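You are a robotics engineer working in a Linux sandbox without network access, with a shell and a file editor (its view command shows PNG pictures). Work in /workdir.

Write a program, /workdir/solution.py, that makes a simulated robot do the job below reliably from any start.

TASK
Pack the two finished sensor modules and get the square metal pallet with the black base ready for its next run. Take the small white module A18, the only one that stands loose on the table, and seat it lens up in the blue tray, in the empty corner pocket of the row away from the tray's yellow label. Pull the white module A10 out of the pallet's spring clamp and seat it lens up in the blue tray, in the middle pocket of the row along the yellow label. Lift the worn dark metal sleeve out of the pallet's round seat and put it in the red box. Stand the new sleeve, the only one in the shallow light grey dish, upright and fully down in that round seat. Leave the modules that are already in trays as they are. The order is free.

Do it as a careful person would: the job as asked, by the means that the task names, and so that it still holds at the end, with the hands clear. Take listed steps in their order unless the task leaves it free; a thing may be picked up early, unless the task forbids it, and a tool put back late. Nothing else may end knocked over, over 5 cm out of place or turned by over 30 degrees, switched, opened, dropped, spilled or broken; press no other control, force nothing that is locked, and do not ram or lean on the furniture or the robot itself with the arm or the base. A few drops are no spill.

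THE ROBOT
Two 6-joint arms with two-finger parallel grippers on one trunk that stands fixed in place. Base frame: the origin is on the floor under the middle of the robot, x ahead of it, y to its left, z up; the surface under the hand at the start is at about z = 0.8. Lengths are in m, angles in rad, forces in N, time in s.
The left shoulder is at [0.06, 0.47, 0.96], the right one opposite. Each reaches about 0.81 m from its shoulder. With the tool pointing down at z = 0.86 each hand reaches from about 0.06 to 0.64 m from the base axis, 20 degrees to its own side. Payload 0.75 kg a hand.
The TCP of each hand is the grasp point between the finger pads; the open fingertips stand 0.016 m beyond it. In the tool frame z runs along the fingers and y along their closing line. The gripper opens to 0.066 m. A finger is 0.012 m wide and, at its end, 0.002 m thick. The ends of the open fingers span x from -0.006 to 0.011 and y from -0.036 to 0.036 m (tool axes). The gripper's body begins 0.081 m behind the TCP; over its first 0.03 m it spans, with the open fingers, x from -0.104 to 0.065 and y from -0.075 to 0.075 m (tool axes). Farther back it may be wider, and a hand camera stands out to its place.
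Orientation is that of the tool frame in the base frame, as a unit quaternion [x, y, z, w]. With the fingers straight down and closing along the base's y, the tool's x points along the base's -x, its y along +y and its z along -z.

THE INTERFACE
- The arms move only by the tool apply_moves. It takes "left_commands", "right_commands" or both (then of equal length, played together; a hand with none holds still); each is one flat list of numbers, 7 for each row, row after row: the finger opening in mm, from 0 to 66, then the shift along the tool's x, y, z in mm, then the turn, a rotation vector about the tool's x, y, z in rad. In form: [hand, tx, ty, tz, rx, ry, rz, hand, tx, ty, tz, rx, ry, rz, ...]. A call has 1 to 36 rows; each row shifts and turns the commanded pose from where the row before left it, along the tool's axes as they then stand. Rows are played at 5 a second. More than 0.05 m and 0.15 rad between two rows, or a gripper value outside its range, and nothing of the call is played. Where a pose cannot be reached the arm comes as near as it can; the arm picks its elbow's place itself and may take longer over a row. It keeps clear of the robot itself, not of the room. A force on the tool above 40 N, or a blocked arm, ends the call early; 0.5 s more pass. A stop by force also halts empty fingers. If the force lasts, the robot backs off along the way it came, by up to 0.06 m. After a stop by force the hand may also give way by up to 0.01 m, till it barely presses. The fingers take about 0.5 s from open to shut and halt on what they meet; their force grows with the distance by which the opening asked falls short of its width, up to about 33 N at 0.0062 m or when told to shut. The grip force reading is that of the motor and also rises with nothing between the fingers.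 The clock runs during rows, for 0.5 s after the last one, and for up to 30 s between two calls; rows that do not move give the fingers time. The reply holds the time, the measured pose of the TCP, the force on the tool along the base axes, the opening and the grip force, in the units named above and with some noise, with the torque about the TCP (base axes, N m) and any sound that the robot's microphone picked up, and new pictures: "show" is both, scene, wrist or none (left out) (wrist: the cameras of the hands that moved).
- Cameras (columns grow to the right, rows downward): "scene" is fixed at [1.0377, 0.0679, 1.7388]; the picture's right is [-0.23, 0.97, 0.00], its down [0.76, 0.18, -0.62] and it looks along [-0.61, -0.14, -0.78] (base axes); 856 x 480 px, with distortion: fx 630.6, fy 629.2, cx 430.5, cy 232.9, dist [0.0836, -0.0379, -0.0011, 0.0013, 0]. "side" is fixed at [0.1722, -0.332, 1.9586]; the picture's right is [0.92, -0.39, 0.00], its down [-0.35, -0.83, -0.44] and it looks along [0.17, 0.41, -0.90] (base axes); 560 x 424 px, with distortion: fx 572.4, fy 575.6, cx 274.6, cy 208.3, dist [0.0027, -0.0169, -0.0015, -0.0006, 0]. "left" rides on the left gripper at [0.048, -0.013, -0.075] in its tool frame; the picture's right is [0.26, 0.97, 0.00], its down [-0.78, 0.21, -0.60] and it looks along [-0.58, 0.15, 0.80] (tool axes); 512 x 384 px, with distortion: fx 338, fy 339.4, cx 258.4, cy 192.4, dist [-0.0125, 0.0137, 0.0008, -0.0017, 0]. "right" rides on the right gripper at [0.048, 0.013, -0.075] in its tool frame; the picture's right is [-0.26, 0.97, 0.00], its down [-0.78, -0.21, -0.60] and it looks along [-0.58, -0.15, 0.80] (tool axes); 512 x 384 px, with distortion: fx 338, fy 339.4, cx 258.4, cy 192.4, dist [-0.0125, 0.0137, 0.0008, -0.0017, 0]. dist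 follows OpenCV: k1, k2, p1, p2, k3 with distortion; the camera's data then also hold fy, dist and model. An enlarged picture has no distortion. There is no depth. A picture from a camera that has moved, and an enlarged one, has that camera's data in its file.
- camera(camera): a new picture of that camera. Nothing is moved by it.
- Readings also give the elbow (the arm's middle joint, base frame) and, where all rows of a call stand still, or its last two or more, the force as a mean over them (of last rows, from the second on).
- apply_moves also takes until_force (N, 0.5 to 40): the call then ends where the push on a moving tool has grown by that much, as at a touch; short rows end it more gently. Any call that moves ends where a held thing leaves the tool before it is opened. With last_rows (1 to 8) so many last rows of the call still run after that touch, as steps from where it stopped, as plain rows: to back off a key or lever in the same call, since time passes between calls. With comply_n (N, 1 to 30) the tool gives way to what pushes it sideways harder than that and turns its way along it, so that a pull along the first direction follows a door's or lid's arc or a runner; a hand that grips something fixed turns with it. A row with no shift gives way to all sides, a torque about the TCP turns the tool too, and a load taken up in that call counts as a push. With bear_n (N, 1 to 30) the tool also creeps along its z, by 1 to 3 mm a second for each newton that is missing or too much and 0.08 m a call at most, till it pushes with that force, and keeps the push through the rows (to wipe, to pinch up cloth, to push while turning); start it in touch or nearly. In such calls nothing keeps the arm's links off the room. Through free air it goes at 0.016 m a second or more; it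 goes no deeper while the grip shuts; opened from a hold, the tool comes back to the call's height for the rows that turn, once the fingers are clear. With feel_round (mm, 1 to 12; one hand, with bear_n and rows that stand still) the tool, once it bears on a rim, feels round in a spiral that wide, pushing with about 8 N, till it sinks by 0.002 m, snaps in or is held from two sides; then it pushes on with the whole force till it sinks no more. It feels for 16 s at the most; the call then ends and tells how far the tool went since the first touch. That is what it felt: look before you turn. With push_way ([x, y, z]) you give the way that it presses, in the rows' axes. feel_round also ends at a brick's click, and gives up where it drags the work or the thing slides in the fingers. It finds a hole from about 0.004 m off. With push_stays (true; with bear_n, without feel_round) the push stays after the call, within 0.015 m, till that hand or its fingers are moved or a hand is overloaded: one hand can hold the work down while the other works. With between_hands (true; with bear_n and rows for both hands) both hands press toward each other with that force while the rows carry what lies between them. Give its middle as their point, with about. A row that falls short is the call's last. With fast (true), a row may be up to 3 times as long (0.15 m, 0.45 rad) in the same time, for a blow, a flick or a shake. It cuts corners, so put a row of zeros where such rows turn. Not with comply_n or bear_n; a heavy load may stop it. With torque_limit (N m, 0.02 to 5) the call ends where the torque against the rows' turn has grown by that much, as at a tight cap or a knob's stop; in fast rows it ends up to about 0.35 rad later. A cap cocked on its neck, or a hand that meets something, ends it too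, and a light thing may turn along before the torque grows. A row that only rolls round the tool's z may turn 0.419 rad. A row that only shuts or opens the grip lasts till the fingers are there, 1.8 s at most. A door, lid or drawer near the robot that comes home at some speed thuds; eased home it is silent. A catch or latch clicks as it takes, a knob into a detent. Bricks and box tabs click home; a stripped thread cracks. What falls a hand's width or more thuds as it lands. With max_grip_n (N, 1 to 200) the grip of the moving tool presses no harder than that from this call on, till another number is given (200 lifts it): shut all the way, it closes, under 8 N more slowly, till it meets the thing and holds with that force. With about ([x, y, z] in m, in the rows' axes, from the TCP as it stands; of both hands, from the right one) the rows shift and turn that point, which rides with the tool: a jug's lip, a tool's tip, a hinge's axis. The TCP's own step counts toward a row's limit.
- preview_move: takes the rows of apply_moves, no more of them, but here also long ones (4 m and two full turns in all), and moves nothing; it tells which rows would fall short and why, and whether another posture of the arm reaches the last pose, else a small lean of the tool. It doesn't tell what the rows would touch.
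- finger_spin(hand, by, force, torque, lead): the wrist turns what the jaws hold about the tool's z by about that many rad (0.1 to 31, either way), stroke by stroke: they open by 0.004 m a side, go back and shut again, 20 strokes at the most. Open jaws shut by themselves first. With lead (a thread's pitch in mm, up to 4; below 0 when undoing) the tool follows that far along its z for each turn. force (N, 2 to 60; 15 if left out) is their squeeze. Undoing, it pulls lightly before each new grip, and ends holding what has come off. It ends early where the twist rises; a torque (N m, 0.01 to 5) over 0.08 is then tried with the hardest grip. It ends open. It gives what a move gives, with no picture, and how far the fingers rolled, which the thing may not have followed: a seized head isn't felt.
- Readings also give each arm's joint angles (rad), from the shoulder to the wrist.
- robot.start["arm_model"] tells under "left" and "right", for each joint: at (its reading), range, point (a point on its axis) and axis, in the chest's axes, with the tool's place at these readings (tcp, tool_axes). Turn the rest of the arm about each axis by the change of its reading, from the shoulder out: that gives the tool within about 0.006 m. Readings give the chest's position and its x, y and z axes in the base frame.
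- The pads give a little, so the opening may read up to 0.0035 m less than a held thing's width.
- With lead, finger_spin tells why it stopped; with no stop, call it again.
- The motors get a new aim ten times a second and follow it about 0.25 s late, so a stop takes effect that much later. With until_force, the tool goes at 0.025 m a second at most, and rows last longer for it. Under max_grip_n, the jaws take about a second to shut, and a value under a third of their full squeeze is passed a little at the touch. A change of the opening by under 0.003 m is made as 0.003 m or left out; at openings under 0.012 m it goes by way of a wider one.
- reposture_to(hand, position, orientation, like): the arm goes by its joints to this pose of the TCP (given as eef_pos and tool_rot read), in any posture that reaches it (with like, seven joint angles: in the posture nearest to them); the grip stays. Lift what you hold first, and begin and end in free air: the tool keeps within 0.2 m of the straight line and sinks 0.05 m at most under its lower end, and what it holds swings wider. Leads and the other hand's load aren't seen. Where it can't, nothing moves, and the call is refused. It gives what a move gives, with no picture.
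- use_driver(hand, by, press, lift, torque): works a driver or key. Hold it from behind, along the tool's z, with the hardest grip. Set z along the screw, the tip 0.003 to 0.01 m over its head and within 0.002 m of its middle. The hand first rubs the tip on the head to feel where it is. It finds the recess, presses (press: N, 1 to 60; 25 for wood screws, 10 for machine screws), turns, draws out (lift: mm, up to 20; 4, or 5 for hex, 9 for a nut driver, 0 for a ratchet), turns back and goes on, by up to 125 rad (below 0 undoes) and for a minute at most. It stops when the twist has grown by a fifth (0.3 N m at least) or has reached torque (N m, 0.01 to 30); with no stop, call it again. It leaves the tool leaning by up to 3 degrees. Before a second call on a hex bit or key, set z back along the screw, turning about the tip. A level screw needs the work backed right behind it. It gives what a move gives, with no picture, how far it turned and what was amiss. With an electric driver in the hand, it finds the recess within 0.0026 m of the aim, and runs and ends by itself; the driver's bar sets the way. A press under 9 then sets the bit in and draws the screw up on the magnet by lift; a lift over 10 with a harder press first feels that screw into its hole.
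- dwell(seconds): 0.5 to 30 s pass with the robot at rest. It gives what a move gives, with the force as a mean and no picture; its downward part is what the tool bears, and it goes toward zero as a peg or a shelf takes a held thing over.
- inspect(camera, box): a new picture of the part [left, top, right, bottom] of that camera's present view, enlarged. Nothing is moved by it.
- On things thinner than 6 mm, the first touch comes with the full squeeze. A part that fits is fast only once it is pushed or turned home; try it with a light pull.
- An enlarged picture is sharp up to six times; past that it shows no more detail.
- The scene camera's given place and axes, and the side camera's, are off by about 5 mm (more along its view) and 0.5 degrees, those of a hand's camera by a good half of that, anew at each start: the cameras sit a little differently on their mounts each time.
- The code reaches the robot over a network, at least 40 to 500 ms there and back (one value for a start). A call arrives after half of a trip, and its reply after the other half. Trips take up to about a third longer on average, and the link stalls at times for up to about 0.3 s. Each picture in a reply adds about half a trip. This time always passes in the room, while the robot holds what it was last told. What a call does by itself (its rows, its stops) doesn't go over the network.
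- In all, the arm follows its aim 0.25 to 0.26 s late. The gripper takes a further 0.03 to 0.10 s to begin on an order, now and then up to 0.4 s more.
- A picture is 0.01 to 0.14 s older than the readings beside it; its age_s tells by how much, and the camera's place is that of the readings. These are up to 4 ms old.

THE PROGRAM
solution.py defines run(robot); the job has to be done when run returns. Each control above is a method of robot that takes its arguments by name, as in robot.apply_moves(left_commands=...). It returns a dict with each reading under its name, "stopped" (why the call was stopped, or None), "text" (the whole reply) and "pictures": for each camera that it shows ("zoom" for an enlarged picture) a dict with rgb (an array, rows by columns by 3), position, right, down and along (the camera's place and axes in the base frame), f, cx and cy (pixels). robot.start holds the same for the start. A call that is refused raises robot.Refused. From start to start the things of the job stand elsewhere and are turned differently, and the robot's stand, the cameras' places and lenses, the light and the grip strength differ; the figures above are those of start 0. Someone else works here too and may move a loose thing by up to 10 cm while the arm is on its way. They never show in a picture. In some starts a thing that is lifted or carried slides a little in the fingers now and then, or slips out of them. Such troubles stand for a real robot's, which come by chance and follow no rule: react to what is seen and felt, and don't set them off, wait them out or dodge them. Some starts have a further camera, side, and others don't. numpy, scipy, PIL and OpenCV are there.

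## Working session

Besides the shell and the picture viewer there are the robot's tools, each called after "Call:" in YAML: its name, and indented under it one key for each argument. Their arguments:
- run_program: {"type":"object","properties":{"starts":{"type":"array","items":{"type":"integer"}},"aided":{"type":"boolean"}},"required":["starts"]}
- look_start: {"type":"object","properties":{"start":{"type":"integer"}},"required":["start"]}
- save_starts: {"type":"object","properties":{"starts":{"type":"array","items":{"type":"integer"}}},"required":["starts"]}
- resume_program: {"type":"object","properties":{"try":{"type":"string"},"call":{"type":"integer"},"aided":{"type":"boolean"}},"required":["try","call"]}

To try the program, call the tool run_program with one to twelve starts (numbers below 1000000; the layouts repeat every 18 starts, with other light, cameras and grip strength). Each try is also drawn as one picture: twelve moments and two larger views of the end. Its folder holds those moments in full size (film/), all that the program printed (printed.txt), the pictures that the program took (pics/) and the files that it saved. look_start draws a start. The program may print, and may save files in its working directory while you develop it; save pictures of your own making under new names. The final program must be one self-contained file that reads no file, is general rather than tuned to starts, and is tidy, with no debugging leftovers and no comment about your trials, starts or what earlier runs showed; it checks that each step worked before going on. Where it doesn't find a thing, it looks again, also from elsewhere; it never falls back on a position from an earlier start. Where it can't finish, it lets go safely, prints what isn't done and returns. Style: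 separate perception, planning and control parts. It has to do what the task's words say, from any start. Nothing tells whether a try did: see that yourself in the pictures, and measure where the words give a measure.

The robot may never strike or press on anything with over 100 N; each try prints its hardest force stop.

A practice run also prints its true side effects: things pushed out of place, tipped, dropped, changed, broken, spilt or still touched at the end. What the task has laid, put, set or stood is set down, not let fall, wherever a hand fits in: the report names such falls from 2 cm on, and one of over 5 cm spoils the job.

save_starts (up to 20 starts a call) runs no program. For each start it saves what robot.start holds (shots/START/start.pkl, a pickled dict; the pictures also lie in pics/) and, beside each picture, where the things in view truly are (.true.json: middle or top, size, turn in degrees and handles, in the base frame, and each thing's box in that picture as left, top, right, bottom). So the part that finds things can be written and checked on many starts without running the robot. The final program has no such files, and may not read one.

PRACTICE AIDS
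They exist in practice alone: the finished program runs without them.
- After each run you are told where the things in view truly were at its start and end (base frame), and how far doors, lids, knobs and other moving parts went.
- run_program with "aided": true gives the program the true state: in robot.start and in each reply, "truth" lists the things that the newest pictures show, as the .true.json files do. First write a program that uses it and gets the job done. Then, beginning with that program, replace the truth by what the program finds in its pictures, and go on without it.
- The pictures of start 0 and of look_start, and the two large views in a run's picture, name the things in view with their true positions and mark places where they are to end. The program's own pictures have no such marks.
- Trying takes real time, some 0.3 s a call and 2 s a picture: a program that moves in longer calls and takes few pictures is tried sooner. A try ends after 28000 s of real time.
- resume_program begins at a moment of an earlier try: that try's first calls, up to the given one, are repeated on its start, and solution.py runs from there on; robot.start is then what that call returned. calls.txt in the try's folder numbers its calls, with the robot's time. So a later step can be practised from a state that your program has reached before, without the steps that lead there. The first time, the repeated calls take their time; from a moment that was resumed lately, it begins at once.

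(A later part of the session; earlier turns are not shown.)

Call:
run_program:
  starts: [73,74,75,76,77,78,79,80,81,82,83,84]
  aided: true

```text
start 73: the program ran to its end; ended at 264 s after 82 calls; force stops 0; side effects: none; picture: runs/021_start73/film.png
truly, at the start (base frame, m): sensor module middle [0.602, 0.039, 0.814], turned -76.0 degrees; blue module tray back right pocket top [0.362, -0.124, 0.805], turned -90.0 degrees; sensor module middle [0.295, 0.126, 0.872], turned -90.0 degrees; blue module tray front middle pocket top [0.308, -0.07, 0.805], turned -90.0 degrees; worn lens sleeve middle [0.346, 0.142, 0.858], turned -90.0 degrees; red reject box middle [0.323, 0.372, 0.817], turned -167.0 degrees; lens sleeve middle [0.52, 0.185, 0.815], turned -90.0 degrees; round pallet seat top [0.346, 0.142, 0.847], turned -90.0 degrees; nest jaw middle [0.305, 0.095, 0.852], slid to 0.0004 (shut 0.0, open 0.006); blue module tray middle [0.335, -0.07, 0.807], turned -90.0 degrees; sensor module middle [0.362, -0.016, 0.819], turned -90.0 degrees; workpiece pallet middle [0.325, 0.13, 0.835], turned -90.0 degrees; sensor module middle [0.522, -0.269, 0.819], turned -89.0 degrees; sleeve dish middle [0.52, 0.185, 0.808], turned -86.0 degrees; sensor module middle [0.523, -0.323, 0.819], turned -89.0 degrees
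truly, at the end (base frame, m): sensor module middle [0.361, -0.124, 0.819], turned -90.0 degrees; blue module tray back right pocket top [0.362, -0.123, 0.805], turned -90.0 degrees; sensor module middle [0.307, -0.069, 0.819], turned -90.0 degrees; blue module tray front middle pocket top [0.308, -0.069, 0.805], turned -90.0 degrees; worn lens sleeve middle [0.32, 0.371, 0.815], turned -43.0 degrees; red reject box middle [0.323, 0.372, 0.817], turned -167.0 degrees; lens sleeve middle [0.346, 0.142, 0.858], turned -74.0 degrees; round pallet seat top [0.346, 0.142, 0.847], turned -90.0 degrees; workpiece pallet middle [0.325, 0.13, 0.835], turned -90.0 degrees; nest jaw middle [0.305, 0.095, 0.852], slid to -0.0 (shut 0.0, open 0.006); sensor module middle [0.524, -0.377, 0.819], turned -89.0 degrees; sensor module middle [0.523, -0.323, 0.819], turned -89.0 degrees; trim dial middle [0.55, -0.468, 0.849], turned to 0.0 degrees (shut -90.0, open 90.0); pressure knob middle [0.585, 0.37, 0.866], turned to 0.0 degrees (shut -90.0, open 45.0); sensor module middle [0.522, -0.269, 0.819], turned -89.0 degrees; store button middle [0.542, -0.522, 0.843], slid to -0.0 (shut 0.0, open 0.003)
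truly, parts that move: nest jaw slides from 0 (shut) to 6 (open) mm: 0.4 at the start, -0 to 0.6 on the way, -0 at the end; pressure knob turns from -90 (shut) to 45 (open) degrees: 0 at the start, 0 to 0 on the way, 0 at the end; air valve lever turns from 0 (shut) to 90 (open) degrees: 0 at the start, 0 to 0 on the way, 0 at the end; trim dial turns from -90 (shut) to 90 (open) degrees: 0 at the start, 0 to 0 on the way, 0 at the end; store button slides from 0 (shut) to 3 (open) mm: -0 at the start, -0 to -0 on the way, -0 at the end; alcohol dispenser dish slides from 0 (shut) to 5 (open) mm: -0 at the start, -0 to -0 on the way, -0 at the end

start 74: the program ran to its end; ended at 414 s after 103 calls; force stops 0; side effects: none; picture: runs/021_start74/film.png
truly, at the start (base frame, m): sensor module middle [0.517, -0.031, 0.814], turned 176.0 degrees; blue module tray back right pocket top [0.369, -0.124, 0.805], turned -90.0 degrees; sensor module middle [0.302, 0.126, 0.872], turned -90.0 degrees; blue module tray front middle pocket top [0.315, -0.07, 0.805], turned -90.0 degrees; worn lens sleeve middle [0.353, 0.142, 0.858], turned -90.0 degrees; red reject box middle [0.418, 0.42, 0.817], turned 123.0 degrees; lens sleeve middle [0.527, 0.185, 0.815], turned -90.0 degrees; round pallet seat top [0.353, 0.142, 0.847], turned -90.0 degrees; sensor module middle [0.369, -0.016, 0.819], turned -90.0 degrees; blue module tray middle [0.342, -0.07, 0.807], turned -90.0 degrees; nest jaw middle [0.312, 0.095, 0.852], slid to 0.0004 (shut 0.0, open 0.006); workpiece pallet middle [0.332, 0.13, 0.835], turned -90.0 degrees; sleeve dish middle [0.527, 0.185, 0.808], turned -86.0 degrees; pressure knob middle [0.585, 0.37, 0.866], turned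 to 0.0 degrees (shut -90.0, open 45.0); sensor module middle [0.529, -0.269, 0.819], turned -89.0 degrees; sensor module middle [0.583, -0.267, 0.819], turned -89.0 degrees
truly, at the end (base frame, m): sensor module middle [0.37, -0.123, 0.819], turned -89.0 degrees; blue module tray back right pocket top [0.369, -0.124, 0.805], turned -90.0 degrees; sensor module middle [0.315, -0.069, 0.819], turned 90.0 degrees; blue module tray front middle pocket top [0.315, -0.07, 0.805], turned -90.0 degrees; worn lens sleeve middle [0.415, 0.418, 0.815], turned -86.0 degrees; red reject box middle [0.418, 0.42, 0.817], turned 123.0 degrees; lens sleeve middle [0.353, 0.142, 0.858], turned -88.0 degrees; round pallet seat top [0.353, 0.142, 0.847], turned -90.0 degrees; workpiece pallet middle [0.332, 0.13, 0.835], turned -90.0 degrees; nest jaw middle [0.312, 0.095, 0.852], slid to -0.0 (shut 0.0, open 0.006); trim dial middle [0.55, -0.468, 0.849], turned to 0.0 degrees (shut -90.0, open 90.0); sensor module middle [0.531, -0.377, 0.819], turned -89.0 degrees; sensor module middle [0.53, -0.323, 0.819], turned -89.0 degrees; pressure knob middle [0.585, 0.37, 0.866], turned to 0.0 degrees (shut -90.0, open 45.0); sensor module middle [0.529, -0.269, 0.819], turned -89.0 degrees; store button middle [0.542, -0.522, 0.843], slid to -0.0 (shut 0.0, open 0.003)
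truly, parts that move: nest jaw slides from 0 (shut) to 6 (open) mm: 0.4 at the start, -0 to 0.6 on the way, -0 at the end; pressure knob turns from -90 (shut) to 45 (open) degrees: 0 at the start, 0 to 0 on the way, 0 at the end; air valve lever turns from 0 (shut) to 90 (open) degrees: 0 at the start, 0 to 0 on the way, 0 at the end; store button slides from 0 (shut) to 3 (open) mm: -0 at the start, -0 to -0 on the way, -0 at the end; alcohol dispenser dish slides from 0 (shut) to 5 (open) mm: -0 at the start, -0 to -0 on the way, -0 at the end; trim dial turns from -90 (shut) to 90 (open) degrees: 0 at the start, 0 to 0 on the way, 0 at the end
A18 is not where it was

start 75: the program ran to its end; ended at 383 s after 110 calls; force stops 0; side effects: none; picture: runs/021_start75/film.png
truly, at the start (base frame, m): sensor module middle [0.484, -0.002, 0.814], turned 19.0 degrees; blue module tray back right pocket top [0.327, -0.124, 0.805], turned -90.0 degrees; sensor module middle [0.26, 0.126, 0.872], turned -90.0 degrees; blue module tray front middle pocket top [0.273, -0.07, 0.805], turned -90.0 degrees; worn lens sleeve middle [0.311, 0.142, 0.858], turned -90.0 degrees; red reject box middle [0.317, 0.416, 0.817], turned 7.0 degrees; lens sleeve middle [0.485, 0.185, 0.815], turned -90.0 degrees; round pallet seat top [0.311, 0.142, 0.847], turned -90.0 degrees; nest jaw middle [0.27, 0.095, 0.852], slid to 0.0004 (shut 0.0, open 0.006); sensor module middle [0.327, -0.016, 0.819], turned -90.0 degrees; blue module tray middle [0.3, -0.07, 0.807], turned -90.0 degrees; workpiece pallet middle [0.29, 0.13, 0.835], turned -90.0 degrees; pressure knob middle [0.535, 0.37, 0.866], turned to 0.0 degrees (shut -90.0, open 45.0); sleeve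 dish middle [0.485, 0.185, 0.808], turned -86.0 degrees; sensor module middle [0.487, -0.269, 0.819], turned -89.0 degrees; air valve lever middle [0.535, 0.471, 0.865], turned to 0.0 degrees (shut 0.0, open 90.0)
truly, at the end (base frame, m): sensor module middle [0.326, -0.124, 0.819], turned -90.0 degrees; blue module tray back right pocket top [0.327, -0.124, 0.805], turned -90.0 degrees; sensor module middle [0.272, -0.071, 0.819], turned -90.0 degrees; blue module tray front middle pocket top [0.273, -0.07, 0.805], turned -90.0 degrees; worn lens sleeve middle [0.314, 0.415, 0.815], turned -51.0 degrees; red reject box middle [0.317, 0.416, 0.817], turned 7.0 degrees; lens sleeve middle [0.311, 0.142, 0.858], turned -86.0 degrees; round pallet seat top [0.311, 0.142, 0.847], turned -90.0 degrees; pressure knob middle [0.535, 0.37, 0.866], turned to 0.0 degrees (shut -90.0, open 45.0); trim dial middle [0.5, -0.468, 0.849], turned to 0.0 degrees (shut -90.0, open 90.0); workpiece pallet middle [0.29, 0.13, 0.835], turned -90.0 degrees; sensor module middle [0.489, -0.377, 0.819], turned -89.0 degrees; air valve lever middle [0.535, 0.471, 0.865], turned to 0.0 degrees (shut 0.0, open 90.0); sensor module middle [0.488, -0.323, 0.819], turned -89.0 degrees; nest jaw middle [0.27, 0.095, 0.852], slid to -0.0 (shut 0.0, open 0.006); store button middle [0.492, -0.522, 0.843], slid to -0.0 (shut 0.0, open 0.003)
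truly, parts that move: nest jaw slides from 0 (shut) to 6 (open) mm: 0.4 at the start, -0 to 0.6 on the way, -0 at the end; pressure knob turns from -90 (shut) to 45 (open) degrees: 0 at the start, 0 to 0 on the way, 0 at the end; air valve lever turns from 0 (shut) to 90 (open) degrees: 0 at the start, 0 to 0 on the way, 0 at the end; trim dial turns from -90 (shut) to 90 (open) degrees: 0 at the start, 0 to 0 on the way, 0 at the end; store button slides from 0 (shut) to 3 (open) mm: -0 at the start, -0 to -0 on the way, -0 at the end
A18 is not where it was

start 76: the program ran to its end; ended at 339 s after 106 calls; force stops 0; side effects: none; picture: runs/021_start76/film.png
truly, at the start (base frame, m): sensor module middle [0.45, 0.037, 0.814], turned -74.0 degrees; blue module tray back right pocket top [0.363, -0.124, 0.805], turned -90.0 degrees; sensor module middle [0.296, 0.126, 0.872], turned -90.0 degrees; blue module tray front middle pocket top [0.309, -0.07, 0.805], turned -90.0 degrees; worn lens sleeve middle [0.347, 0.142, 0.858], turned -90.0 degrees; red reject box middle [0.334, 0.365, 0.817], turned -112.0 degrees; lens sleeve middle [0.521, 0.185, 0.815], turned -90.0 degrees; round pallet seat top [0.347, 0.142, 0.847], turned -90.0 degrees; sensor module middle [0.363, -0.016, 0.819], turned -90.0 degrees; blue module tray middle [0.336, -0.07, 0.807], turned -90.0 degrees; nest jaw middle [0.306, 0.095, 0.852], slid to 0.0004 (shut 0.0, open 0.006); workpiece pallet middle [0.326, 0.13, 0.835], turned -90.0 degrees; sensor module middle [0.523, -0.269, 0.819], turned -88.0 degrees; sensor module middle [0.577, -0.267, 0.819], turned -88.0 degrees; sensor module middle [0.524, -0.323, 0.819], turned -88.0 degrees; sleeve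 dish middle [0.521, 0.185, 0.808], turned -86.0 degrees
truly, at the end (base frame, m): sensor module middle [0.362, -0.124, 0.819], turned -90.0 degrees; blue module tray back right pocket top [0.362, -0.124, 0.805], turned -90.0 degrees; sensor module middle [0.309, -0.069, 0.819], turned -91.0 degrees; blue module tray front middle pocket top [0.309, -0.07, 0.805], turned -90.0 degrees; worn lens sleeve middle [0.332, 0.365, 0.815], turned 1.0 degrees; red reject box middle [0.334, 0.365, 0.817], turned -112.0 degrees; lens sleeve middle [0.347, 0.141, 0.858], turned -88.0 degrees; round pallet seat top [0.347, 0.142, 0.847], turned -90.0 degrees; workpiece pallet middle [0.326, 0.13, 0.835], turned -90.0 degrees; nest jaw middle [0.306, 0.095, 0.852], slid to -0.0 (shut 0.0, open 0.006); sensor module middle [0.525, -0.377, 0.819], turned -88.0 degrees; trim dial middle [0.55, -0.468, 0.849], turned to 0.0 degrees (shut -90.0, open 90.0); sensor module middle [0.524, -0.323, 0.819], turned -88.0 degrees; sensor module middle [0.523, -0.269, 0.819], turned -88.0 degrees; store button middle [0.542, -0.522, 0.843], slid to -0.0 (shut 0.0, open 0.003); test button middle [0.542, -0.555, 0.843], slid to -0.0 (shut 0.0, open 0.003)
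truly, parts that move: nest jaw slides from 0 (shut) to 6 (open) mm: 0.4 at the start, -0 to 0.6 on the way, -0 at the end; trim dial turns from -90 (shut) to 90 (open) degrees: 0 at the start, 0 to 0 on the way, 0 at the end; pressure knob turns from -90 (shut) to 45 (open) degrees: 0 at the start, 0 to 0 on the way, 0 at the end; air valve lever turns from 0 (shut) to 90 (open) degrees: 0 at the start, 0 to 0 on the way, 0 at the end; store button slides from 0 (shut) to 3 (open) mm: -0 at the start, -0 to -0 on the way, -0 at the end; test button slides from 0 (shut) to 3 (open) mm: -0 at the start, -0 to -0 on the way, -0 at the end

start 77: the program ran to its end; ended at 473 s after 136 calls; force stops 0; side effects: none; picture: runs/021_start77/film.png
truly, at the start (base frame, m): sensor module middle [0.575, 0.077, 0.814], turned 3.0 degrees; blue module tray back right pocket top [0.425, -0.124, 0.805], turned -90.0 degrees; sensor module middle [0.358, 0.126, 0.872], turned -90.0 degrees; blue module tray front middle pocket top [0.371, -0.07, 0.805], turned -90.0 degrees; worn lens sleeve middle [0.409, 0.142, 0.858], turned -90.0 degrees; red reject box middle [0.312, 0.339, 0.817], turned -100.0 degrees; lens sleeve middle [0.583, 0.185, 0.815], turned -90.0 degrees; round pallet seat top [0.409, 0.142, 0.847], turned -90.0 degrees; blue module tray middle [0.398, -0.07, 0.807], turned -90.0 degrees; sensor module middle [0.425, -0.016, 0.819], turned -90.0 degrees; nest jaw middle [0.368, 0.095, 0.852], slid to 0.0004 (shut 0.0, open 0.006); workpiece pallet middle [0.388, 0.13, 0.835], turned -90.0 degrees; pressure knob middle [0.535, 0.37, 0.866], turned to 0.0 degrees (shut -90.0, open 45.0); sensor module middle [0.585, -0.269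, 0.819], turned -89.0 degrees; air valve lever middle [0.535, 0.471, 0.865], turned to 0.0 degrees (shut 0.0, open 90.0); sensor module middle [0.586, -0.323, 0.819], turned -89.0 degrees
truly, at the end (base frame, m): sensor module middle [0.426, -0.124, 0.819], turned 90.0 degrees; blue module tray back right pocket top [0.425, -0.124, 0.805], turned -90.0 degrees; sensor module middle [0.371, -0.069, 0.819], turned -90.0 degrees; blue module tray front middle pocket top [0.371, -0.07, 0.805], turned -90.0 degrees; worn lens sleeve middle [0.31, 0.338, 0.815], turned -115.0 degrees; red reject box middle [0.312, 0.339, 0.817], turned -100.0 degrees; lens sleeve middle [0.409, 0.142, 0.858], turned -73.0 degrees; round pallet seat top [0.409, 0.142, 0.847], turned -90.0 degrees; pressure knob middle [0.535, 0.37, 0.866], turned to 0.0 degrees (shut -90.0, open 45.0); trim dial middle [0.5, -0.468, 0.849], turned to 0.0 degrees (shut -90.0, open 90.0); air valve lever middle [0.535, 0.471, 0.865], turned to 0.0 degrees (shut 0.0, open 90.0); store button middle [0.492, -0.522, 0.843], slid to -0.0 (shut 0.0, open 0.003); workpiece pallet middle [0.388, 0.13, 0.835], turned -90.0 degrees; nest jaw middle [0.368, 0.095, 0.852], slid to -0.0 (shut 0.0, open 0.006); test button middle [0.492, -0.555, 0.843], slid to -0.0 (shut 0.0, open 0.003); alcohol dispenser dish middle [0.515, 0.6, 0.863], slid to -0.0 (shut 0.0, open 0.005)
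truly, parts that move: nest jaw slides from 0 (shut) to 6 (open) mm: 0.4 at the start, -0 to 0.6 on the way, -0 at the end; pressure knob turns from -90 (shut) to 45 (open) degrees: 0 at the start, 0 to 0 on the way, 0 at the end; air valve lever turns from 0 (shut) to 90 (open) degrees: 0 at the start, 0 to 0 on the way, 0 at the end; trim dial turns from -90 (shut) to 90 (open) degrees: 0 at the start, 0 to 0 on the way, 0 at the end; store button slides from 0 (shut) to 3 (open) mm: -0 at the start, -0 to -0 on the way, -0 at the end; test button slides from 0 (shut) to 3 (open) mm: -0 at the start, -0 to -0 on the way, -0 at the end; alcohol dispenser dish slides from 0 (shut) to 5 (open) mm: -0 at the start, -0 to -0 on the way, -0 at the end; right spares door turns from 0 (shut) to 110 (open) degrees: 0 at the start, 0 to 0 on the way, 0 at the end

start 78: the program ran to its end; ended at 305 s after 84 calls; force stops 0; side effects: none; picture: runs/021_start78/film.png
truly, at the start (base frame, m): sensor module middle [0.493, -0.086, 0.814], turned 79.0 degrees; blue module tray back right pocket top [0.348, -0.074, 0.805], turned -90.0 degrees; sensor module middle [0.281, 0.176, 0.872], turned -90.0 degrees; blue module tray front middle pocket top [0.294, -0.02, 0.805], turned -90.0 degrees; worn lens sleeve middle [0.332, 0.192, 0.858], turned -90.0 degrees; red reject box middle [0.363, 0.466, 0.817], turned 84.0 degrees; lens sleeve middle [0.506, 0.235, 0.815], turned -90.0 degrees; round pallet seat top [0.332, 0.192, 0.847], turned -90.0 degrees; nest jaw middle [0.291, 0.145, 0.852], slid to 0.0004 (shut 0.0, open 0.006); sensor module middle [0.348, 0.034, 0.819], turned -90.0 degrees; blue module tray middle [0.321, -0.02, 0.807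], turned -90.0 degrees; workpiece pallet middle [0.311, 0.18, 0.835], turned -90.0 degrees; pressure knob middle [0.585, 0.42, 0.866], turned to 0.0 degrees (shut -90.0, open 45.0); air valve lever middle [0.585, 0.521, 0.865], turned to 0.0 degrees (shut 0.0, open 90.0); sleeve dish middle [0.506, 0.235, 0.808], turned -86.0 degrees; sensor module middle [0.508, -0.219, 0.819], turned -89.0 degrees
truly, at the end (base frame, m): sensor module middle [0.349, -0.073, 0.819], turned 90.0 degrees; blue module tray back right pocket top [0.348, -0.073, 0.805], turned -90.0 degrees; sensor module middle [0.295, -0.019, 0.819], turned -90.0 degrees; blue module tray front middle pocket top [0.294, -0.019, 0.805], turned -90.0 degrees; worn lens sleeve middle [0.361, 0.465, 0.815], turned 24.0 degrees; red reject box middle [0.363, 0.466, 0.817], turned 84.0 degrees; lens sleeve middle [0.333, 0.191, 0.858], turned -89.0 degrees; round pallet seat top [0.332, 0.192, 0.847], turned -90.0 degrees; workpiece pallet middle [0.311, 0.18, 0.835], turned -90.0 degrees; nest jaw middle [0.291, 0.145, 0.852], slid to -0.0 (shut 0.0, open 0.006); sensor module middle [0.51, -0.327, 0.819], turned -89.0 degrees; trim dial middle [0.55, -0.418, 0.849], turned to 0.0 degrees (shut -90.0, open 90.0); sensor module middle [0.509, -0.273, 0.819], turned -89.0 degrees; store button middle [0.542, -0.472, 0.843], slid to -0.0 (shut 0.0, open 0.003); pressure knob middle [0.585, 0.42, 0.866], turned to 0.0 degrees (shut -90.0, open 45.0); test button middle [0.542, -0.505, 0.843], slid to -0.0 (shut 0.0, open 0.003)
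truly, parts that move: nest jaw slides from 0 (shut) to 6 (open) mm: 0.4 at the start, -0 to 0.6 on the way, -0 at the end; pressure knob turns from -90 (shut) to 45 (open) degrees: 0 at the start, 0 to 0 on the way, 0 at the end; air valve lever turns from 0 (shut) to 90 (open) degrees: 0 at the start, 0 to 0 on the way, 0 at the end; trim dial turns from -90 (shut) to 90 (open) degrees: 0 at the start, 0 to 0 on the way, 0 at the end; store button slides from 0 (shut) to 3 (open) mm: -0 at the start, -0 to -0 on the way, -0 at the end; test button slides from 0 (shut) to 3 (open) mm: -0 at the start, -0 to -0 on the way, -0 at the end

start 79: the program ran to its end; ended at 1389 s after 495 calls; force stops 1, the hardest at 40 N; side effects: none; picture: runs/021_start79/film.png
truly, at the start (base frame, m): sensor module middle [0.602, 0.033, 0.814], turned -109.0 degrees; blue module tray back right pocket top [0.522, -0.124, 0.805], turned -90.0 degrees; sensor module middle [0.455, 0.126, 0.872], turned -90.0 degrees; blue module tray front middle pocket top [0.468, -0.07, 0.805], turned -90.0 degrees; worn lens sleeve middle [0.506, 0.142, 0.858], turned -90.0 degrees; red reject box middle [0.379, 0.405, 0.817], turned 142.0 degrees; lens sleeve middle [0.68, 0.185, 0.815], turned -90.0 degrees; round pallet seat top [0.506, 0.142, 0.847], turned -90.0 degrees; nest jaw middle [0.465, 0.095, 0.852], slid to 0.0004 (shut 0.0, open 0.006); blue module tray middle [0.495, -0.07, 0.807], turned -90.0 degrees; sensor module middle [0.522, -0.016, 0.819], turned -90.0 degrees; workpiece pallet middle [0.485, 0.13, 0.835], turned -90.0 degrees
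truly, at the end (base frame, m): sensor module middle [0.522, -0.124, 0.819], turned -90.0 degrees; blue module tray back right pocket top [0.522, -0.124, 0.805], turned -90.0 degrees; sensor module middle [0.455, 0.131, 0.876], turned -90.0 degrees; blue module tray front middle pocket top [0.468, -0.07, 0.805], turned -90.0 degrees; worn lens sleeve middle [0.375, 0.404, 0.815], turned -72.0 degrees; red reject box middle [0.379, 0.405, 0.817], turned 142.0 degrees; lens sleeve middle [0.507, 0.141, 0.858], turned -90.0 degrees; round pallet seat top [0.506, 0.142, 0.847], turned -90.0 degrees; nest jaw middle [0.465, 0.095, 0.852], slid to 0.0006 (shut 0.0, open 0.006); workpiece pallet middle [0.485, 0.13, 0.835], turned -90.0 degrees; trim dial middle [0.6, -0.468, 0.849], turned to 0.0 degrees (shut -90.0, open 90.0); pressure knob middle [0.635, 0.37, 0.866], turned to 0.0 degrees (shut -90.0, open 45.0)
truly, parts that move: nest jaw slides from 0 (shut) to 6 (open) mm: 0.4 at the start, 0.4 to 0.6 on the way, 0.6 at the end; pressure knob turns from -90 (shut) to 45 (open) degrees: 0 at the start, 0 to 0 on the way, 0 at the end; trim dial turns from -90 (shut) to 90 (open) degrees: 0 at the start, 0 to 0 on the way, 0 at the end; air valve lever turns from 0 (shut) to 90 (open) degrees: 0 at the start, 0 to 0 on the way, 0 at the end; alcohol dispenser dish slides from 0 (shut) to 5 (open) mm: -0 at the start, -0 to -0 on the way, -0 at the end
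the left arm did not get there (stopped in row 5 (left hand): the held thing left the tool; the commanded pose is now the measured one)
there is no way to bring A10 to its place
A18 does not go down into its place
the right hand does not settle
A18 does not go down into its place
the right hand does not settle
the right hand does not settle
the right hand does not settle
the right hand does not settle
the right hand does not settle
the right arm did not get there (stopped in row 6 (right hand): the force on the tool passed its limit at 40 N (the readings are from after the stop); the commanded pose is now the measured one)
the right hand does not settle
the right hand does not settle
there is no way to bring A10 to its place
Not done: module A10 in its pocket

start 80: the program ran to its end; ended at 650 s after 211 calls; force stops 0; side effects: none; picture: runs/021_start80/film.png
truly, at the start (base frame, m): sensor module middle [0.576, -0.017, 0.814], turned -140.0 degrees; blue module tray back right pocket top [0.347, -0.124, 0.805], turned -90.0 degrees; sensor module middle [0.28, 0.126, 0.872], turned -90.0 degrees; blue module tray front middle pocket top [0.293, -0.07, 0.805], turned -90.0 degrees; worn lens sleeve middle [0.331, 0.142, 0.858], turned -90.0 degrees; red reject box middle [0.414, 0.36, 0.817], turned 171.0 degrees; lens sleeve middle [0.505, 0.185, 0.815], turned -90.0 degrees; round pallet seat top [0.331, 0.142, 0.847], turned -90.0 degrees; return button middle [0.544, -0.652, 0.855], slid to -0.0 (shut 0.0, open 0.003); feed button middle [0.544, -0.705, 0.855], slid to -0.0 (shut 0.0, open 0.003); test button middle [0.542, -0.555, 0.843], slid to -0.0 (shut 0.0, open 0.003); emergency stop button middle [0.56, -0.772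, 0.881], slid to 0.0 (shut 0.0, open 0.007); nest switch middle [0.595, -0.65, 0.861], turned to 0.0 degrees (shut 0.0, open 90.0); store button middle [0.542, -0.522, 0.843], slid to -0.0 (shut 0.0, open 0.003); nest jaw middle [0.29, 0.095, 0.852], slid to 0.0004 (shut 0.0, open 0.006); workpiece pallet middle [0.31, 0.13, 0.835], turned -90.0 degrees
truly, at the end (base frame, m): sensor module middle [0.348, -0.125, 0.819], turned 90.0 degrees; blue module tray back right pocket top [0.347, -0.125, 0.805], turned -90.0 degrees; sensor module middle [0.293, -0.071, 0.819], turned 88.0 degrees; blue module tray front middle pocket top [0.293, -0.071, 0.805], turned -90.0 degrees; worn lens sleeve middle [0.41, 0.36, 0.815], turned -50.0 degrees; red reject box middle [0.414, 0.36, 0.817], turned 171.0 degrees; lens sleeve middle [0.33, 0.141, 0.858], turned -74.0 degrees; round pallet seat top [0.331, 0.142, 0.847], turned -90.0 degrees; workpiece pallet middle [0.31, 0.13, 0.835], turned -90.0 degrees; nest jaw middle [0.29, 0.095, 0.852], slid to -0.0 (shut 0.0, open 0.006); sensor module middle [0.509, -0.377, 0.819], turned -89.0 degrees; sensor module middle [0.508, -0.323, 0.819], turned -89.0 degrees; trim dial middle [0.55, -0.468, 0.849], turned to 0.0 degrees (shut -90.0, open 90.0); sensor module middle [0.507, -0.269, 0.819], turned -89.0 degrees; pressure knob middle [0.585, 0.37, 0.866], turned to 0.0 degrees (shut -90.0, open 45.0); store button middle [0.542, -0.522, 0.843], slid to -0.0 (shut 0.0, open 0.003)
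truly, parts that move: return button slides from 0 (shut) to 3 (open) mm: -0 at the start, -0 to -0 on the way, -0 at the end; feed button slides from 0 (shut) to 3 (open) mm: -0 at the start, -0 to -0 on the way, -0 at the end; test button slides from 0 (shut) to 3 (open) mm: -0 at the start, -0 to -0 on the way, -0 at the end; emergency stop button slides from 0 (shut) to 7 (open) mm: 0 at the start, 0 to 0 on the way, 0 at the end; nest switch turns from 0 (shut) to 90 (open) degrees: 0 at the start, 0 to 0 on the way, 0 at the end; store button slides from 0 (shut) to 3 (open) mm: -0 at the start, -0 to -0 on the way, -0 at the end; nest jaw slides from 0 (shut) to 6 (open) mm: 0.4 at the start, -0 to 0.5 on the way, -0 at the end; trim dial turns from -90 (shut) to 90 (open) degrees: 0 at the start, 0 to 0 on the way, 0 at the end
A18 does not go down into its place
A18 does not go down into its place
A18 does not go down into its place

start 81: the program ran to its end; ended at 407 s after 111 calls; force stops 1, the hardest at 40 N; side effects: none; picture: runs/021_start81/film.png
truly, at the start (base frame, m): sensor module middle [0.491, 0.049, 0.814], turned -72.0 degrees; blue module tray back right pocket top [0.391, -0.124, 0.805], turned -90.0 degrees; sensor module middle [0.324, 0.126, 0.872], turned -90.0 degrees; blue module tray front middle pocket top [0.337, -0.07, 0.805], turned -90.0 degrees; worn lens sleeve middle [0.375, 0.142, 0.858], turned -90.0 degrees; red reject box middle [0.408, 0.352, 0.817], turned -95.0 degrees; lens sleeve middle [0.549, 0.185, 0.815], turned -90.0 degrees; round pallet seat top [0.375, 0.142, 0.847], turned -90.0 degrees; sensor module middle [0.391, -0.016, 0.819], turned -90.0 degrees; nest jaw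 middle [0.334, 0.095, 0.852], slid to 0.0004 (shut 0.0, open 0.006); blue module tray middle [0.364, -0.07, 0.807], turned -90.0 degrees; workpiece pallet middle [0.354, 0.13, 0.835], turned -90.0 degrees; pressure knob middle [0.535, 0.37, 0.866], turned to 0.0 degrees (shut -90.0, open 45.0); sleeve dish middle [0.549, 0.185, 0.808], turned -86.0 degrees; air valve lever middle [0.535, 0.471, 0.865], turned to 0.0 degrees (shut 0.0, open 90.0); sensor module middle [0.605, -0.267, 0.819], turned -89.0 degrees
truly, at the end (base frame, m): sensor module middle [0.391, -0.128, 0.819], turned -91.0 degrees; blue module tray back right pocket top [0.391, -0.129, 0.805], turned -90.0 degrees; sensor module middle [0.337, -0.076, 0.819], turned -91.0 degrees; blue module tray front middle pocket top [0.338, -0.075, 0.805], turned -90.0 degrees; worn lens sleeve middle [0.405, 0.351, 0.815], turned -125.0 degrees; red reject box middle [0.408, 0.352, 0.817], turned -95.0 degrees; lens sleeve middle [0.374, 0.141, 0.858], turned -104.0 degrees; round pallet seat top [0.375, 0.142, 0.847], turned -90.0 degrees; pressure knob middle [0.535, 0.37, 0.866], turned to 0.0 degrees (shut -90.0, open 45.0); trim dial middle [0.5, -0.468, 0.849], turned to 0.0 degrees (shut -90.0, open 90.0); air valve lever middle [0.535, 0.471, 0.865], turned to 0.0 degrees (shut 0.0, open 90.0); workpiece pallet middle [0.354, 0.13, 0.835], turned -90.0 degrees; store button middle [0.492, -0.522, 0.843], slid to -0.0 (shut 0.0, open 0.003); nest jaw middle [0.334, 0.095, 0.852], slid to -0.0 (shut 0.0, open 0.006); test button middle [0.492, -0.555, 0.843], slid to -0.0 (shut 0.0, open 0.003); alcohol dispenser dish middle [0.515, 0.6, 0.863], slid to -0.0 (shut 0.0, open 0.005)
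truly, parts that move: nest jaw slides from 0 (shut) to 6 (open) mm: 0.4 at the start, -0 to 0.5 on the way, -0 at the end; pressure knob turns from -90 (shut) to 45 (open) degrees: 0 at the start, 0 to 0 on the way, 0 at the end; air valve lever turns from 0 (shut) to 90 (open) degrees: 0 at the start, 0 to 0 on the way, 0 at the end; trim dial turns from -90 (shut) to 90 (open) degrees: 0 at the start, 0 to 0 on the way, 0 at the end; store button slides from 0 (shut) to 3 (open) mm: -0 at the start, -0 to -0 on the way, -0 at the end; test button slides from 0 (shut) to 3 (open) mm: -0 at the start, -0 to -0 on the way, -0 at the end; alcohol dispenser dish slides from 0 (shut) to 5 (open) mm: -0 at the start, -0 to -0 on the way, -0 at the end
A18 is not where it was
the right arm did not get there (stopped in row 28 (right hand): the force on the tool passed its limit at 40 N (the readings are from after the stop); the commanded pose is now the measured one)

start 82: the program ran to its end; ended at 467 s after 139 calls; force stops 0; side effects: none; picture: runs/021_start82/film.png
truly, at the start (base frame, m): sensor module middle [0.564, 0.072, 0.814], turned 140.0 degrees; blue module tray back right pocket top [0.441, -0.124, 0.805], turned -90.0 degrees; sensor module middle [0.374, 0.126, 0.872], turned -90.0 degrees; blue module tray front middle pocket top [0.387, -0.07, 0.805], turned -90.0 degrees; worn lens sleeve middle [0.425, 0.142, 0.858], turned -90.0 degrees; red reject box middle [0.312, 0.386, 0.817], turned 145.0 degrees; lens sleeve middle [0.599, 0.185, 0.815], turned -90.0 degrees; round pallet seat top [0.425, 0.142, 0.847], turned -90.0 degrees; nest jaw middle [0.384, 0.095, 0.852], slid to 0.0004 (shut 0.0, open 0.006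); blue module tray middle [0.414, -0.07, 0.807], turned -90.0 degrees; sensor module middle [0.441, -0.016, 0.819], turned -90.0 degrees; workpiece pallet middle [0.404, 0.13, 0.835], turned -90.0 degrees; pressure knob middle [0.535, 0.37, 0.866], turned to 0.0 degrees (shut -90.0, open 45.0); air valve lever middle [0.535, 0.471, 0.865], turned to 0.0 degrees (shut 0.0, open 90.0); sensor module middle [0.601, -0.269, 0.819], turned -89.0 degrees; sleeve dish middle [0.599, 0.185, 0.808], turned -86.0 degrees
truly, at the end (base frame, m): sensor module middle [0.441, -0.125, 0.819], turned -90.0 degrees; blue module tray back right pocket top [0.441, -0.124, 0.805], turned -90.0 degrees; sensor module middle [0.388, -0.07, 0.819], turned -90.0 degrees; blue module tray front middle pocket top [0.387, -0.07, 0.805], turned -90.0 degrees; worn lens sleeve middle [0.311, 0.386, 0.815], turned -63.0 degrees; red reject box middle [0.312, 0.386, 0.817], turned 145.0 degrees; lens sleeve middle [0.425, 0.142, 0.858], turned -76.0 degrees; round pallet seat top [0.425, 0.142, 0.847], turned -90.0 degrees; trim dial middle [0.5, -0.468, 0.849], turned to 0.0 degrees (shut -90.0, open 90.0); pressure knob middle [0.535, 0.37, 0.866], turned to 0.0 degrees (shut -90.0, open 45.0); air valve lever middle [0.535, 0.471, 0.865], turned to 0.0 degrees (shut 0.0, open 90.0); store button middle [0.492, -0.522, 0.843], slid to -0.0 (shut 0.0, open 0.003); workpiece pallet middle [0.404, 0.13, 0.835], turned -90.0 degrees; nest jaw middle [0.384, 0.095, 0.852], slid to -0.0 (shut 0.0, open 0.006); alcohol dispenser dish middle [0.515, 0.6, 0.863], slid to -0.0 (shut 0.0, open 0.005); alcohol dispenser middle [0.515, 0.6, 0.827], turned -90.0 degrees
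truly, parts that move: nest jaw slides from 0 (shut) to 6 (open) mm: 0.4 at the start, -0 to 0.6 on the way, -0 at the end; pressure knob turns from -90 (shut) to 45 (open) degrees: 0 at the start, 0 to 0 on the way, 0 at the end; air valve lever turns from 0 (shut) to 90 (open) degrees: 0 at the start, 0 to 0 on the way, 0 at the end; trim dial turns from -90 (shut) to 90 (open) degrees: 0 at the start, 0 to 0 on the way, 0 at the end; store button slides from 0 (shut) to 3 (open) mm: -0 at the start, -0 to -0 on the way, -0 at the end; alcohol dispenser dish slides from 0 (shut) to 5 (open) mm: -0 at the start, -0 to -0 on the way, -0 at the end; pallet stopper slides from 0 (shut) to 12 (open) mm: -0 at the start, -0 to -0 on the way, -0 at the end; test button slides from 0 (shut) to 3 (open) mm: -0 at the start, -0 to -0 on the way, -0 at the end

start 83: the program ran to its end; ended at 470 s after 126 calls; force stops 0; side effects: none; picture: runs/021_start83/film.png
truly, at the start (base frame, m): sensor module middle [0.657, -0.156, 0.814], turned -63.0 degrees; blue module tray back right pocket top [0.436, -0.324, 0.805], turned -90.0 degrees; sensor module middle [0.369, -0.074, 0.872], turned -90.0 degrees; blue module tray front middle pocket top [0.382, -0.27, 0.805], turned -90.0 degrees; worn lens sleeve middle [0.42, -0.058, 0.858], turned -90.0 degrees; red reject box middle [0.458, 0.133, 0.817], turned -34.0 degrees; lens sleeve middle [0.594, -0.015, 0.815], turned -90.0 degrees; round pallet seat top [0.42, -0.058, 0.847], turned -90.0 degrees; nest jaw middle [0.379, -0.105, 0.852], slid to 0.0004 (shut 0.0, open 0.006); workpiece pallet middle [0.399, -0.07, 0.835], turned -90.0 degrees; sensor module middle [0.436, -0.216,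 0.819], turned -90.0 degrees; blue module tray middle [0.409, -0.27, 0.807], turned -90.0 degrees; pressure knob middle [0.585, 0.17, 0.866], turned to 0.0 degrees (shut -90.0, open 45.0); air valve lever middle [0.585, 0.271, 0.865], turned to 0.0 degrees (shut 0.0, open 90.0); sleeve dish middle [0.594, -0.015, 0.808], turned -86.0 degrees; alcohol dispenser dish middle [0.565, 0.4, 0.863], slid to -0.0 (shut 0.0, open 0.005)
truly, at the end (base frame, m): sensor module middle [0.435, -0.323, 0.819], turned -91.0 degrees; blue module tray back right pocket top [0.436, -0.324, 0.805], turned -90.0 degrees; sensor module middle [0.382, -0.271, 0.819], turned -90.0 degrees; blue module tray front middle pocket top [0.382, -0.27, 0.805], turned -90.0 degrees; worn lens sleeve middle [0.454, 0.131, 0.815], turned 25.0 degrees; red reject box middle [0.458, 0.133, 0.817], turned -34.0 degrees; lens sleeve middle [0.42, -0.058, 0.858], turned -27.0 degrees; round pallet seat top [0.42, -0.058, 0.847], turned -90.0 degrees; blue module tray middle [0.409, -0.27, 0.807], turned -90.0 degrees; sensor module middle [0.436, -0.216, 0.819], turned -90.0 degrees; alcohol dispenser dish middle [0.565, 0.4, 0.863], slid to -0.0 (shut 0.0, open 0.005); nest jaw middle [0.379, -0.105, 0.852], slid to -0.0 (shut 0.0, open 0.006); alcohol dispenser middle [0.565, 0.4, 0.827], turned -90.0 degrees; air valve lever middle [0.585, 0.271, 0.865], turned to 0.0 degrees (shut 0.0, open 90.0); foam cleaning sponge middle [0.56, 0.48, 0.813]; workpiece pallet middle [0.399, -0.07, 0.835], turned -90.0 degrees
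truly, parts that move: nest jaw slides from 0 (shut) to 6 (open) mm: 0.4 at the start, -0 to 0.5 on the way, -0 at the end; pressure knob turns from -90 (shut) to 45 (open) degrees: 0 at the start, 0 to 0 on the way, 0 at the end; air valve lever turns from 0 (shut) to 90 (open) degrees: 0 at the start, 0 to 0 on the way, 0 at the end; alcohol dispenser dish slides from 0 (shut) to 5 (open) mm: -0 at the start, -0 to -0 on the way, -0 at the end; parts scale tare button slides from 0 (shut) to 2 (open) mm: -0 at the start, -0 to -0 on the way, -0 at the end; pallet stopper slides from 0 (shut) to 12 (open) mm: -0 at the start, -0 to -0 on the way, -0 at the end

start 84: the program ran to its end; ended at 316 s after 85 calls; force stops 0; side effects: none; picture: runs/021_start84/film.png
truly, at the start (base frame, m): sensor module middle [0.411, 0.008, 0.814], turned 11.0 degrees; blue module tray back right pocket top [0.316, -0.124, 0.805], turned -90.0 degrees; sensor module middle [0.249, 0.126, 0.872], turned -90.0 degrees; blue module tray front middle pocket top [0.262, -0.07, 0.805], turned -90.0 degrees; worn lens sleeve middle [0.3, 0.142, 0.858], turned -90.0 degrees; red reject box middle [0.389, 0.359, 0.817], turned 4.0 degrees; lens sleeve middle [0.474, 0.185, 0.815], turned -90.0 degrees; round pallet seat top [0.3, 0.142, 0.847], turned -90.0 degrees; pressure knob middle [0.535, 0.37, 0.866], turned to 0.0 degrees (shut -90.0, open 45.0); sensor module middle [0.316, -0.016, 0.819], turned -90.0 degrees; nest jaw middle [0.259, 0.095, 0.852], slid to 0.0004 (shut 0.0, open 0.006); blue module tray middle [0.289, -0.07, 0.807], turned -90.0 degrees; sleeve dish middle [0.474, 0.185, 0.808], turned -86.0 degrees; workpiece pallet middle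 [0.279, 0.13, 0.835], turned -90.0 degrees; air valve lever middle [0.535, 0.471, 0.865], turned to 0.0 degrees (shut 0.0, open 90.0); hex key middle [0.579, 0.17, 0.802], turned -78.0 degrees
truly, at the end (base frame, m): sensor module middle [0.315, -0.124, 0.819], turned -90.0 degrees; blue module tray back right pocket top [0.316, -0.124, 0.805], turned -90.0 degrees; sensor module middle [0.262, -0.07, 0.819], turned 90.0 degrees; blue module tray front middle pocket top [0.262, -0.07, 0.805], turned -90.0 degrees; worn lens sleeve middle [0.385, 0.358, 0.815], turned -56.0 degrees; red reject box middle [0.389, 0.359, 0.817], turned 4.0 degrees; lens sleeve middle [0.3, 0.142, 0.858], turned -89.0 degrees; round pallet seat top [0.3, 0.142, 0.847], turned -90.0 degrees; pressure knob middle [0.535, 0.37, 0.866], turned to 0.0 degrees (shut -90.0, open 45.0); workpiece pallet middle [0.279, 0.13, 0.835], turned -90.0 degrees; trim dial middle [0.5, -0.468, 0.849], turned to 0.0 degrees (shut -90.0, open 90.0); sensor module middle [0.478, -0.377, 0.819], turned -88.0 degrees; sensor module middle [0.477, -0.323, 0.819], turned -88.0 degrees; nest jaw middle [0.259, 0.095, 0.852], slid to -0.0 (shut 0.0, open 0.006); air valve lever middle [0.535, 0.471, 0.865], turned to 0.0 degrees (shut 0.0, open 90.0); sensor module middle [0.476, -0.269, 0.819], turned -88.0 degrees
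truly, parts that move: pressure knob turns from -90 (shut) to 45 (open) degrees: 0 at the start, 0 to 0 on the way, 0 at the end; nest jaw slides from 0 (shut) to 6 (open) mm: 0.4 at the start, -0 to 0.6 on the way, -0 at the end; air valve lever turns from 0 (shut) to 90 (open) degrees: 0 at the start, 0 to 0 on the way, 0 at the end; trim dial turns from -90 (shut) to 90 (open) degrees: 0 at the start, 0 to 0 on the way, 0 at the end; store button slides from 0 (shut) to 3 (open) mm: -0 at the start, -0 to -0 on the way, -0 at the end
```

```bash
cd /workdir && cat dev/lg.sh; grep -nE "PLAN|PRINT|HOLD|TRUTH|PUT|SLID" runs/021_start79/log.txt | cut -c1-170 | head -50
```

```text
#!/bin/sh
# dev/lg.sh RUN from to [pattern]
awk -v a=$2 -v b=$3 '/^\[/{n=substr($1,2)+0; if(n>=a&&n<=b)print}' /workdir/runs/$1/log.txt | grep -E "${4:-.}" | sed -E 's/ +/ /g; s/\[ /[/g; s/ \]/]/g; s/-0\.( |\])/0\1/g; s/\.( |\])/\1/g' | cut -c1-230
45:[15] PLAN worn left w 15 tilt -5 r 0.0 to box [375.9 408.1 803.2] yaw 7
76:[23] HOLD worn n 47 mid [ 2.8  0.2 15.5] axis [ -4.8  -0.2 -57.1]
80:[24] PLAN worn left w 14 tilt -5 r 0.0 to box [376.8 408.3 803.2] yaw 22
87:[26]   held worn still 0.65 slid 0.69 [ 0.2 -0.2 -1.2 -0.1  0.6 -0. ] SLID true [-2 -1 13] tilt 2
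105:[30] PUT worn [-3.4 -0.6 -0.1  0.4  0.1  0. ] true [-4 -1 -2] tilt 0 play [  0.2 -12.8  -2.5  -0.7  -2.9   0.1   1.7  18.4   4.5   1.8   2.7   1.5 -38.5  17.3] err [-
106:[30] PLAN A10 left w 34 tilt -5 r 0.0 to None [335.  -5. 800.] yaw -120
134:[37] HOLD A10 n 205 mid [ 2.2 -0.1 12.1] axis [ -5.4   0.2 -57. ]
137:[38] PRINT the left arm did not get there (stopped in row 5 (left hand): the held thing left the tool; the commanded pose is now the measured one)
161:[53] PLAN A10 none
162:[53] PRINT there is no way to bring A10 to its place
163:[53] PLAN A18 right w 28 tilt -50 r 3.0 to None [ 335. -185.  800.] yaw 0
196:[64] HOLD A18 n 85 mid [-1.4  0.1 16.6] axis [-43.8  -0.3 -36.9]
200:[65] PLAN A18 right w 21 tilt -50 r 0.0 to None [ 365. -185.  800.] yaw -30
306:[99]   held A18 still -0.25 slid 0.38 [-0.3  0.   2.  -0.6  0.1 -0.2] SLID true [-160  -62   16] tilt 1
330:[106] PRINT A18 does not go down into its place
333:[107] PLAN A18 right w 21 tilt -50 r 0.0 to None [ 335. -155.  800.] yaw -30
339:[109]   held A18 still 0.29 slid 0.34 [ 0.3  0.  -1.  -0.1 -1.3 -0. ] SLID true [-190  -31    9] tilt 2
348:[112]   held A18 still 0.33 slid 0.40 [-0.2  0.1 -0.  -0.2  0.1 -0. ] SLID true [-190  -31   10] tilt 1
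351:[113]   held A18 still 0.31 slid 0.44 [ 0.   0.1 -1.  -0.2 -1.2 -0.1] SLID true [-189  -30   13] tilt 3
457:[146] PRINT the right hand does not settle
460:[147] PLAN A18 right w 21 tilt -52 r 0.0 to None [335.  55. 800.] yaw -60
547:[173] PRINT A18 does not go down into its place
553:[178] PLAN A18 right w 21 tilt -52 r 0.0 to None [ 365. -185.  800.] yaw -60
588:[189] PRINT the right hand does not settle
591:[190] PLAN A18 right w 21 tilt -52 r 0.0 to None [365. -65. 800.] yaw -60
629:[202] PRINT the right hand does not settle
632:[203] PLAN A18 right w 21 tilt -52 r 0.0 to None [ 365. -125.  800.] yaw -60
786:[252]   held A18 still 0.13 slid 0.38 [-0.2 -0.1  1.5  0.8  1.2  0.2] SLID true [-159   -4    8] tilt 0
787:[252] PRINT the right hand does not settle
793:[257] PLAN A18 right w 21 tilt -51 r 0.0 to None [365. -35. 800.] yaw -60
872:[282] PRINT the right hand does not settle
875:[283] PLAN A18 right w 21 tilt -51 r 0.0 to None [ 335. -155.  800.] yaw -60
878:[284]   held A18 still 0.50 slid 0.56 [ 0.1 -0.1  0.7  0.   2.8 -0. ] SLID true [-194  -36   40] tilt 1
922:[298] PRINT the right hand does not settle
925:[299] PLAN A18 right w 21 tilt -48 r 0.0 to None [335. -65. 800.] yaw -30
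928:[300]   held A18 still 0.49 slid 0.54 [ 0.1 -0.1  1.2  0.1  4.4 -0.2] SLID true [-187   59   32] tilt 2
1014:[327] PRINT the right arm did not get there (stopped in row 6 (right hand): the force on the tool passed its limit at 40 N (the readings are from after the stop); th
1021:[332] PLAN A18 right w 21 tilt -44 r 0.0 to None [335.  -5. 800.] yaw -60
1201:[375] PRINT the right hand does not settle
1205:[376] PLAN A18 right w 21 tilt -44 r 0.0 to None [335. -65. 800.] yaw -60
1342:[409] PRINT the right hand does not settle
1346:[410] PLAN A18 right w 21 tilt -44 r 0.0 to None [365. -35. 800.] yaw -90
1521:[445] PUT A18 [ 1.8 -2.8 -3.9 -1.2  1.  -1.8] true [-157   91    9] tilt 0 play [  4.6 -12.7  -6.4  -4.4  -6.9   1.2   2.5  20.4   3.9   7.2   4.8   7.7 -69.3  13.4]
1522:[445] PLAN A18 right w 34 tilt 10 r 0.0 to tray [ 519.  -120.5  804.3] yaw -90
1565:[455] HOLD A18 n 151 mid [ 4.3 -0.1 11.3] axis [ 10.4  -0.3 -56.4]
1570:[456] PLAN A18 right w 33 tilt 10 r 0.0 to tray [ 518.4 -120.6  804.3] yaw -90
1574:[457]   held A18 still 0.46 slid 0.58 [-0.1 -0.2 -2.9 -1.3  0.5  0.1] SLID true [-15   1  64] tilt 2
1611:[464] PUT A18 [ 0.   0.5 -0.   0.1 -0.2 -0.1] true [ 0  0 14] tilt 0 play [  2.3 -12.7  -8.8  -5.   -0.8   1.3   3.1  19.8   4.4   4.9   3.7   5.4 -68.2  12.5] err [
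1612:[464] PLAN new left w 15 tilt 30 r 0.0 to pallet [503.8 144.1 846.6] yaw -105
1653:[474] HOLD new n 42 mid [ 2.3 -0.1 17.5] axis [ 28.5  -0.  -49.7]
```

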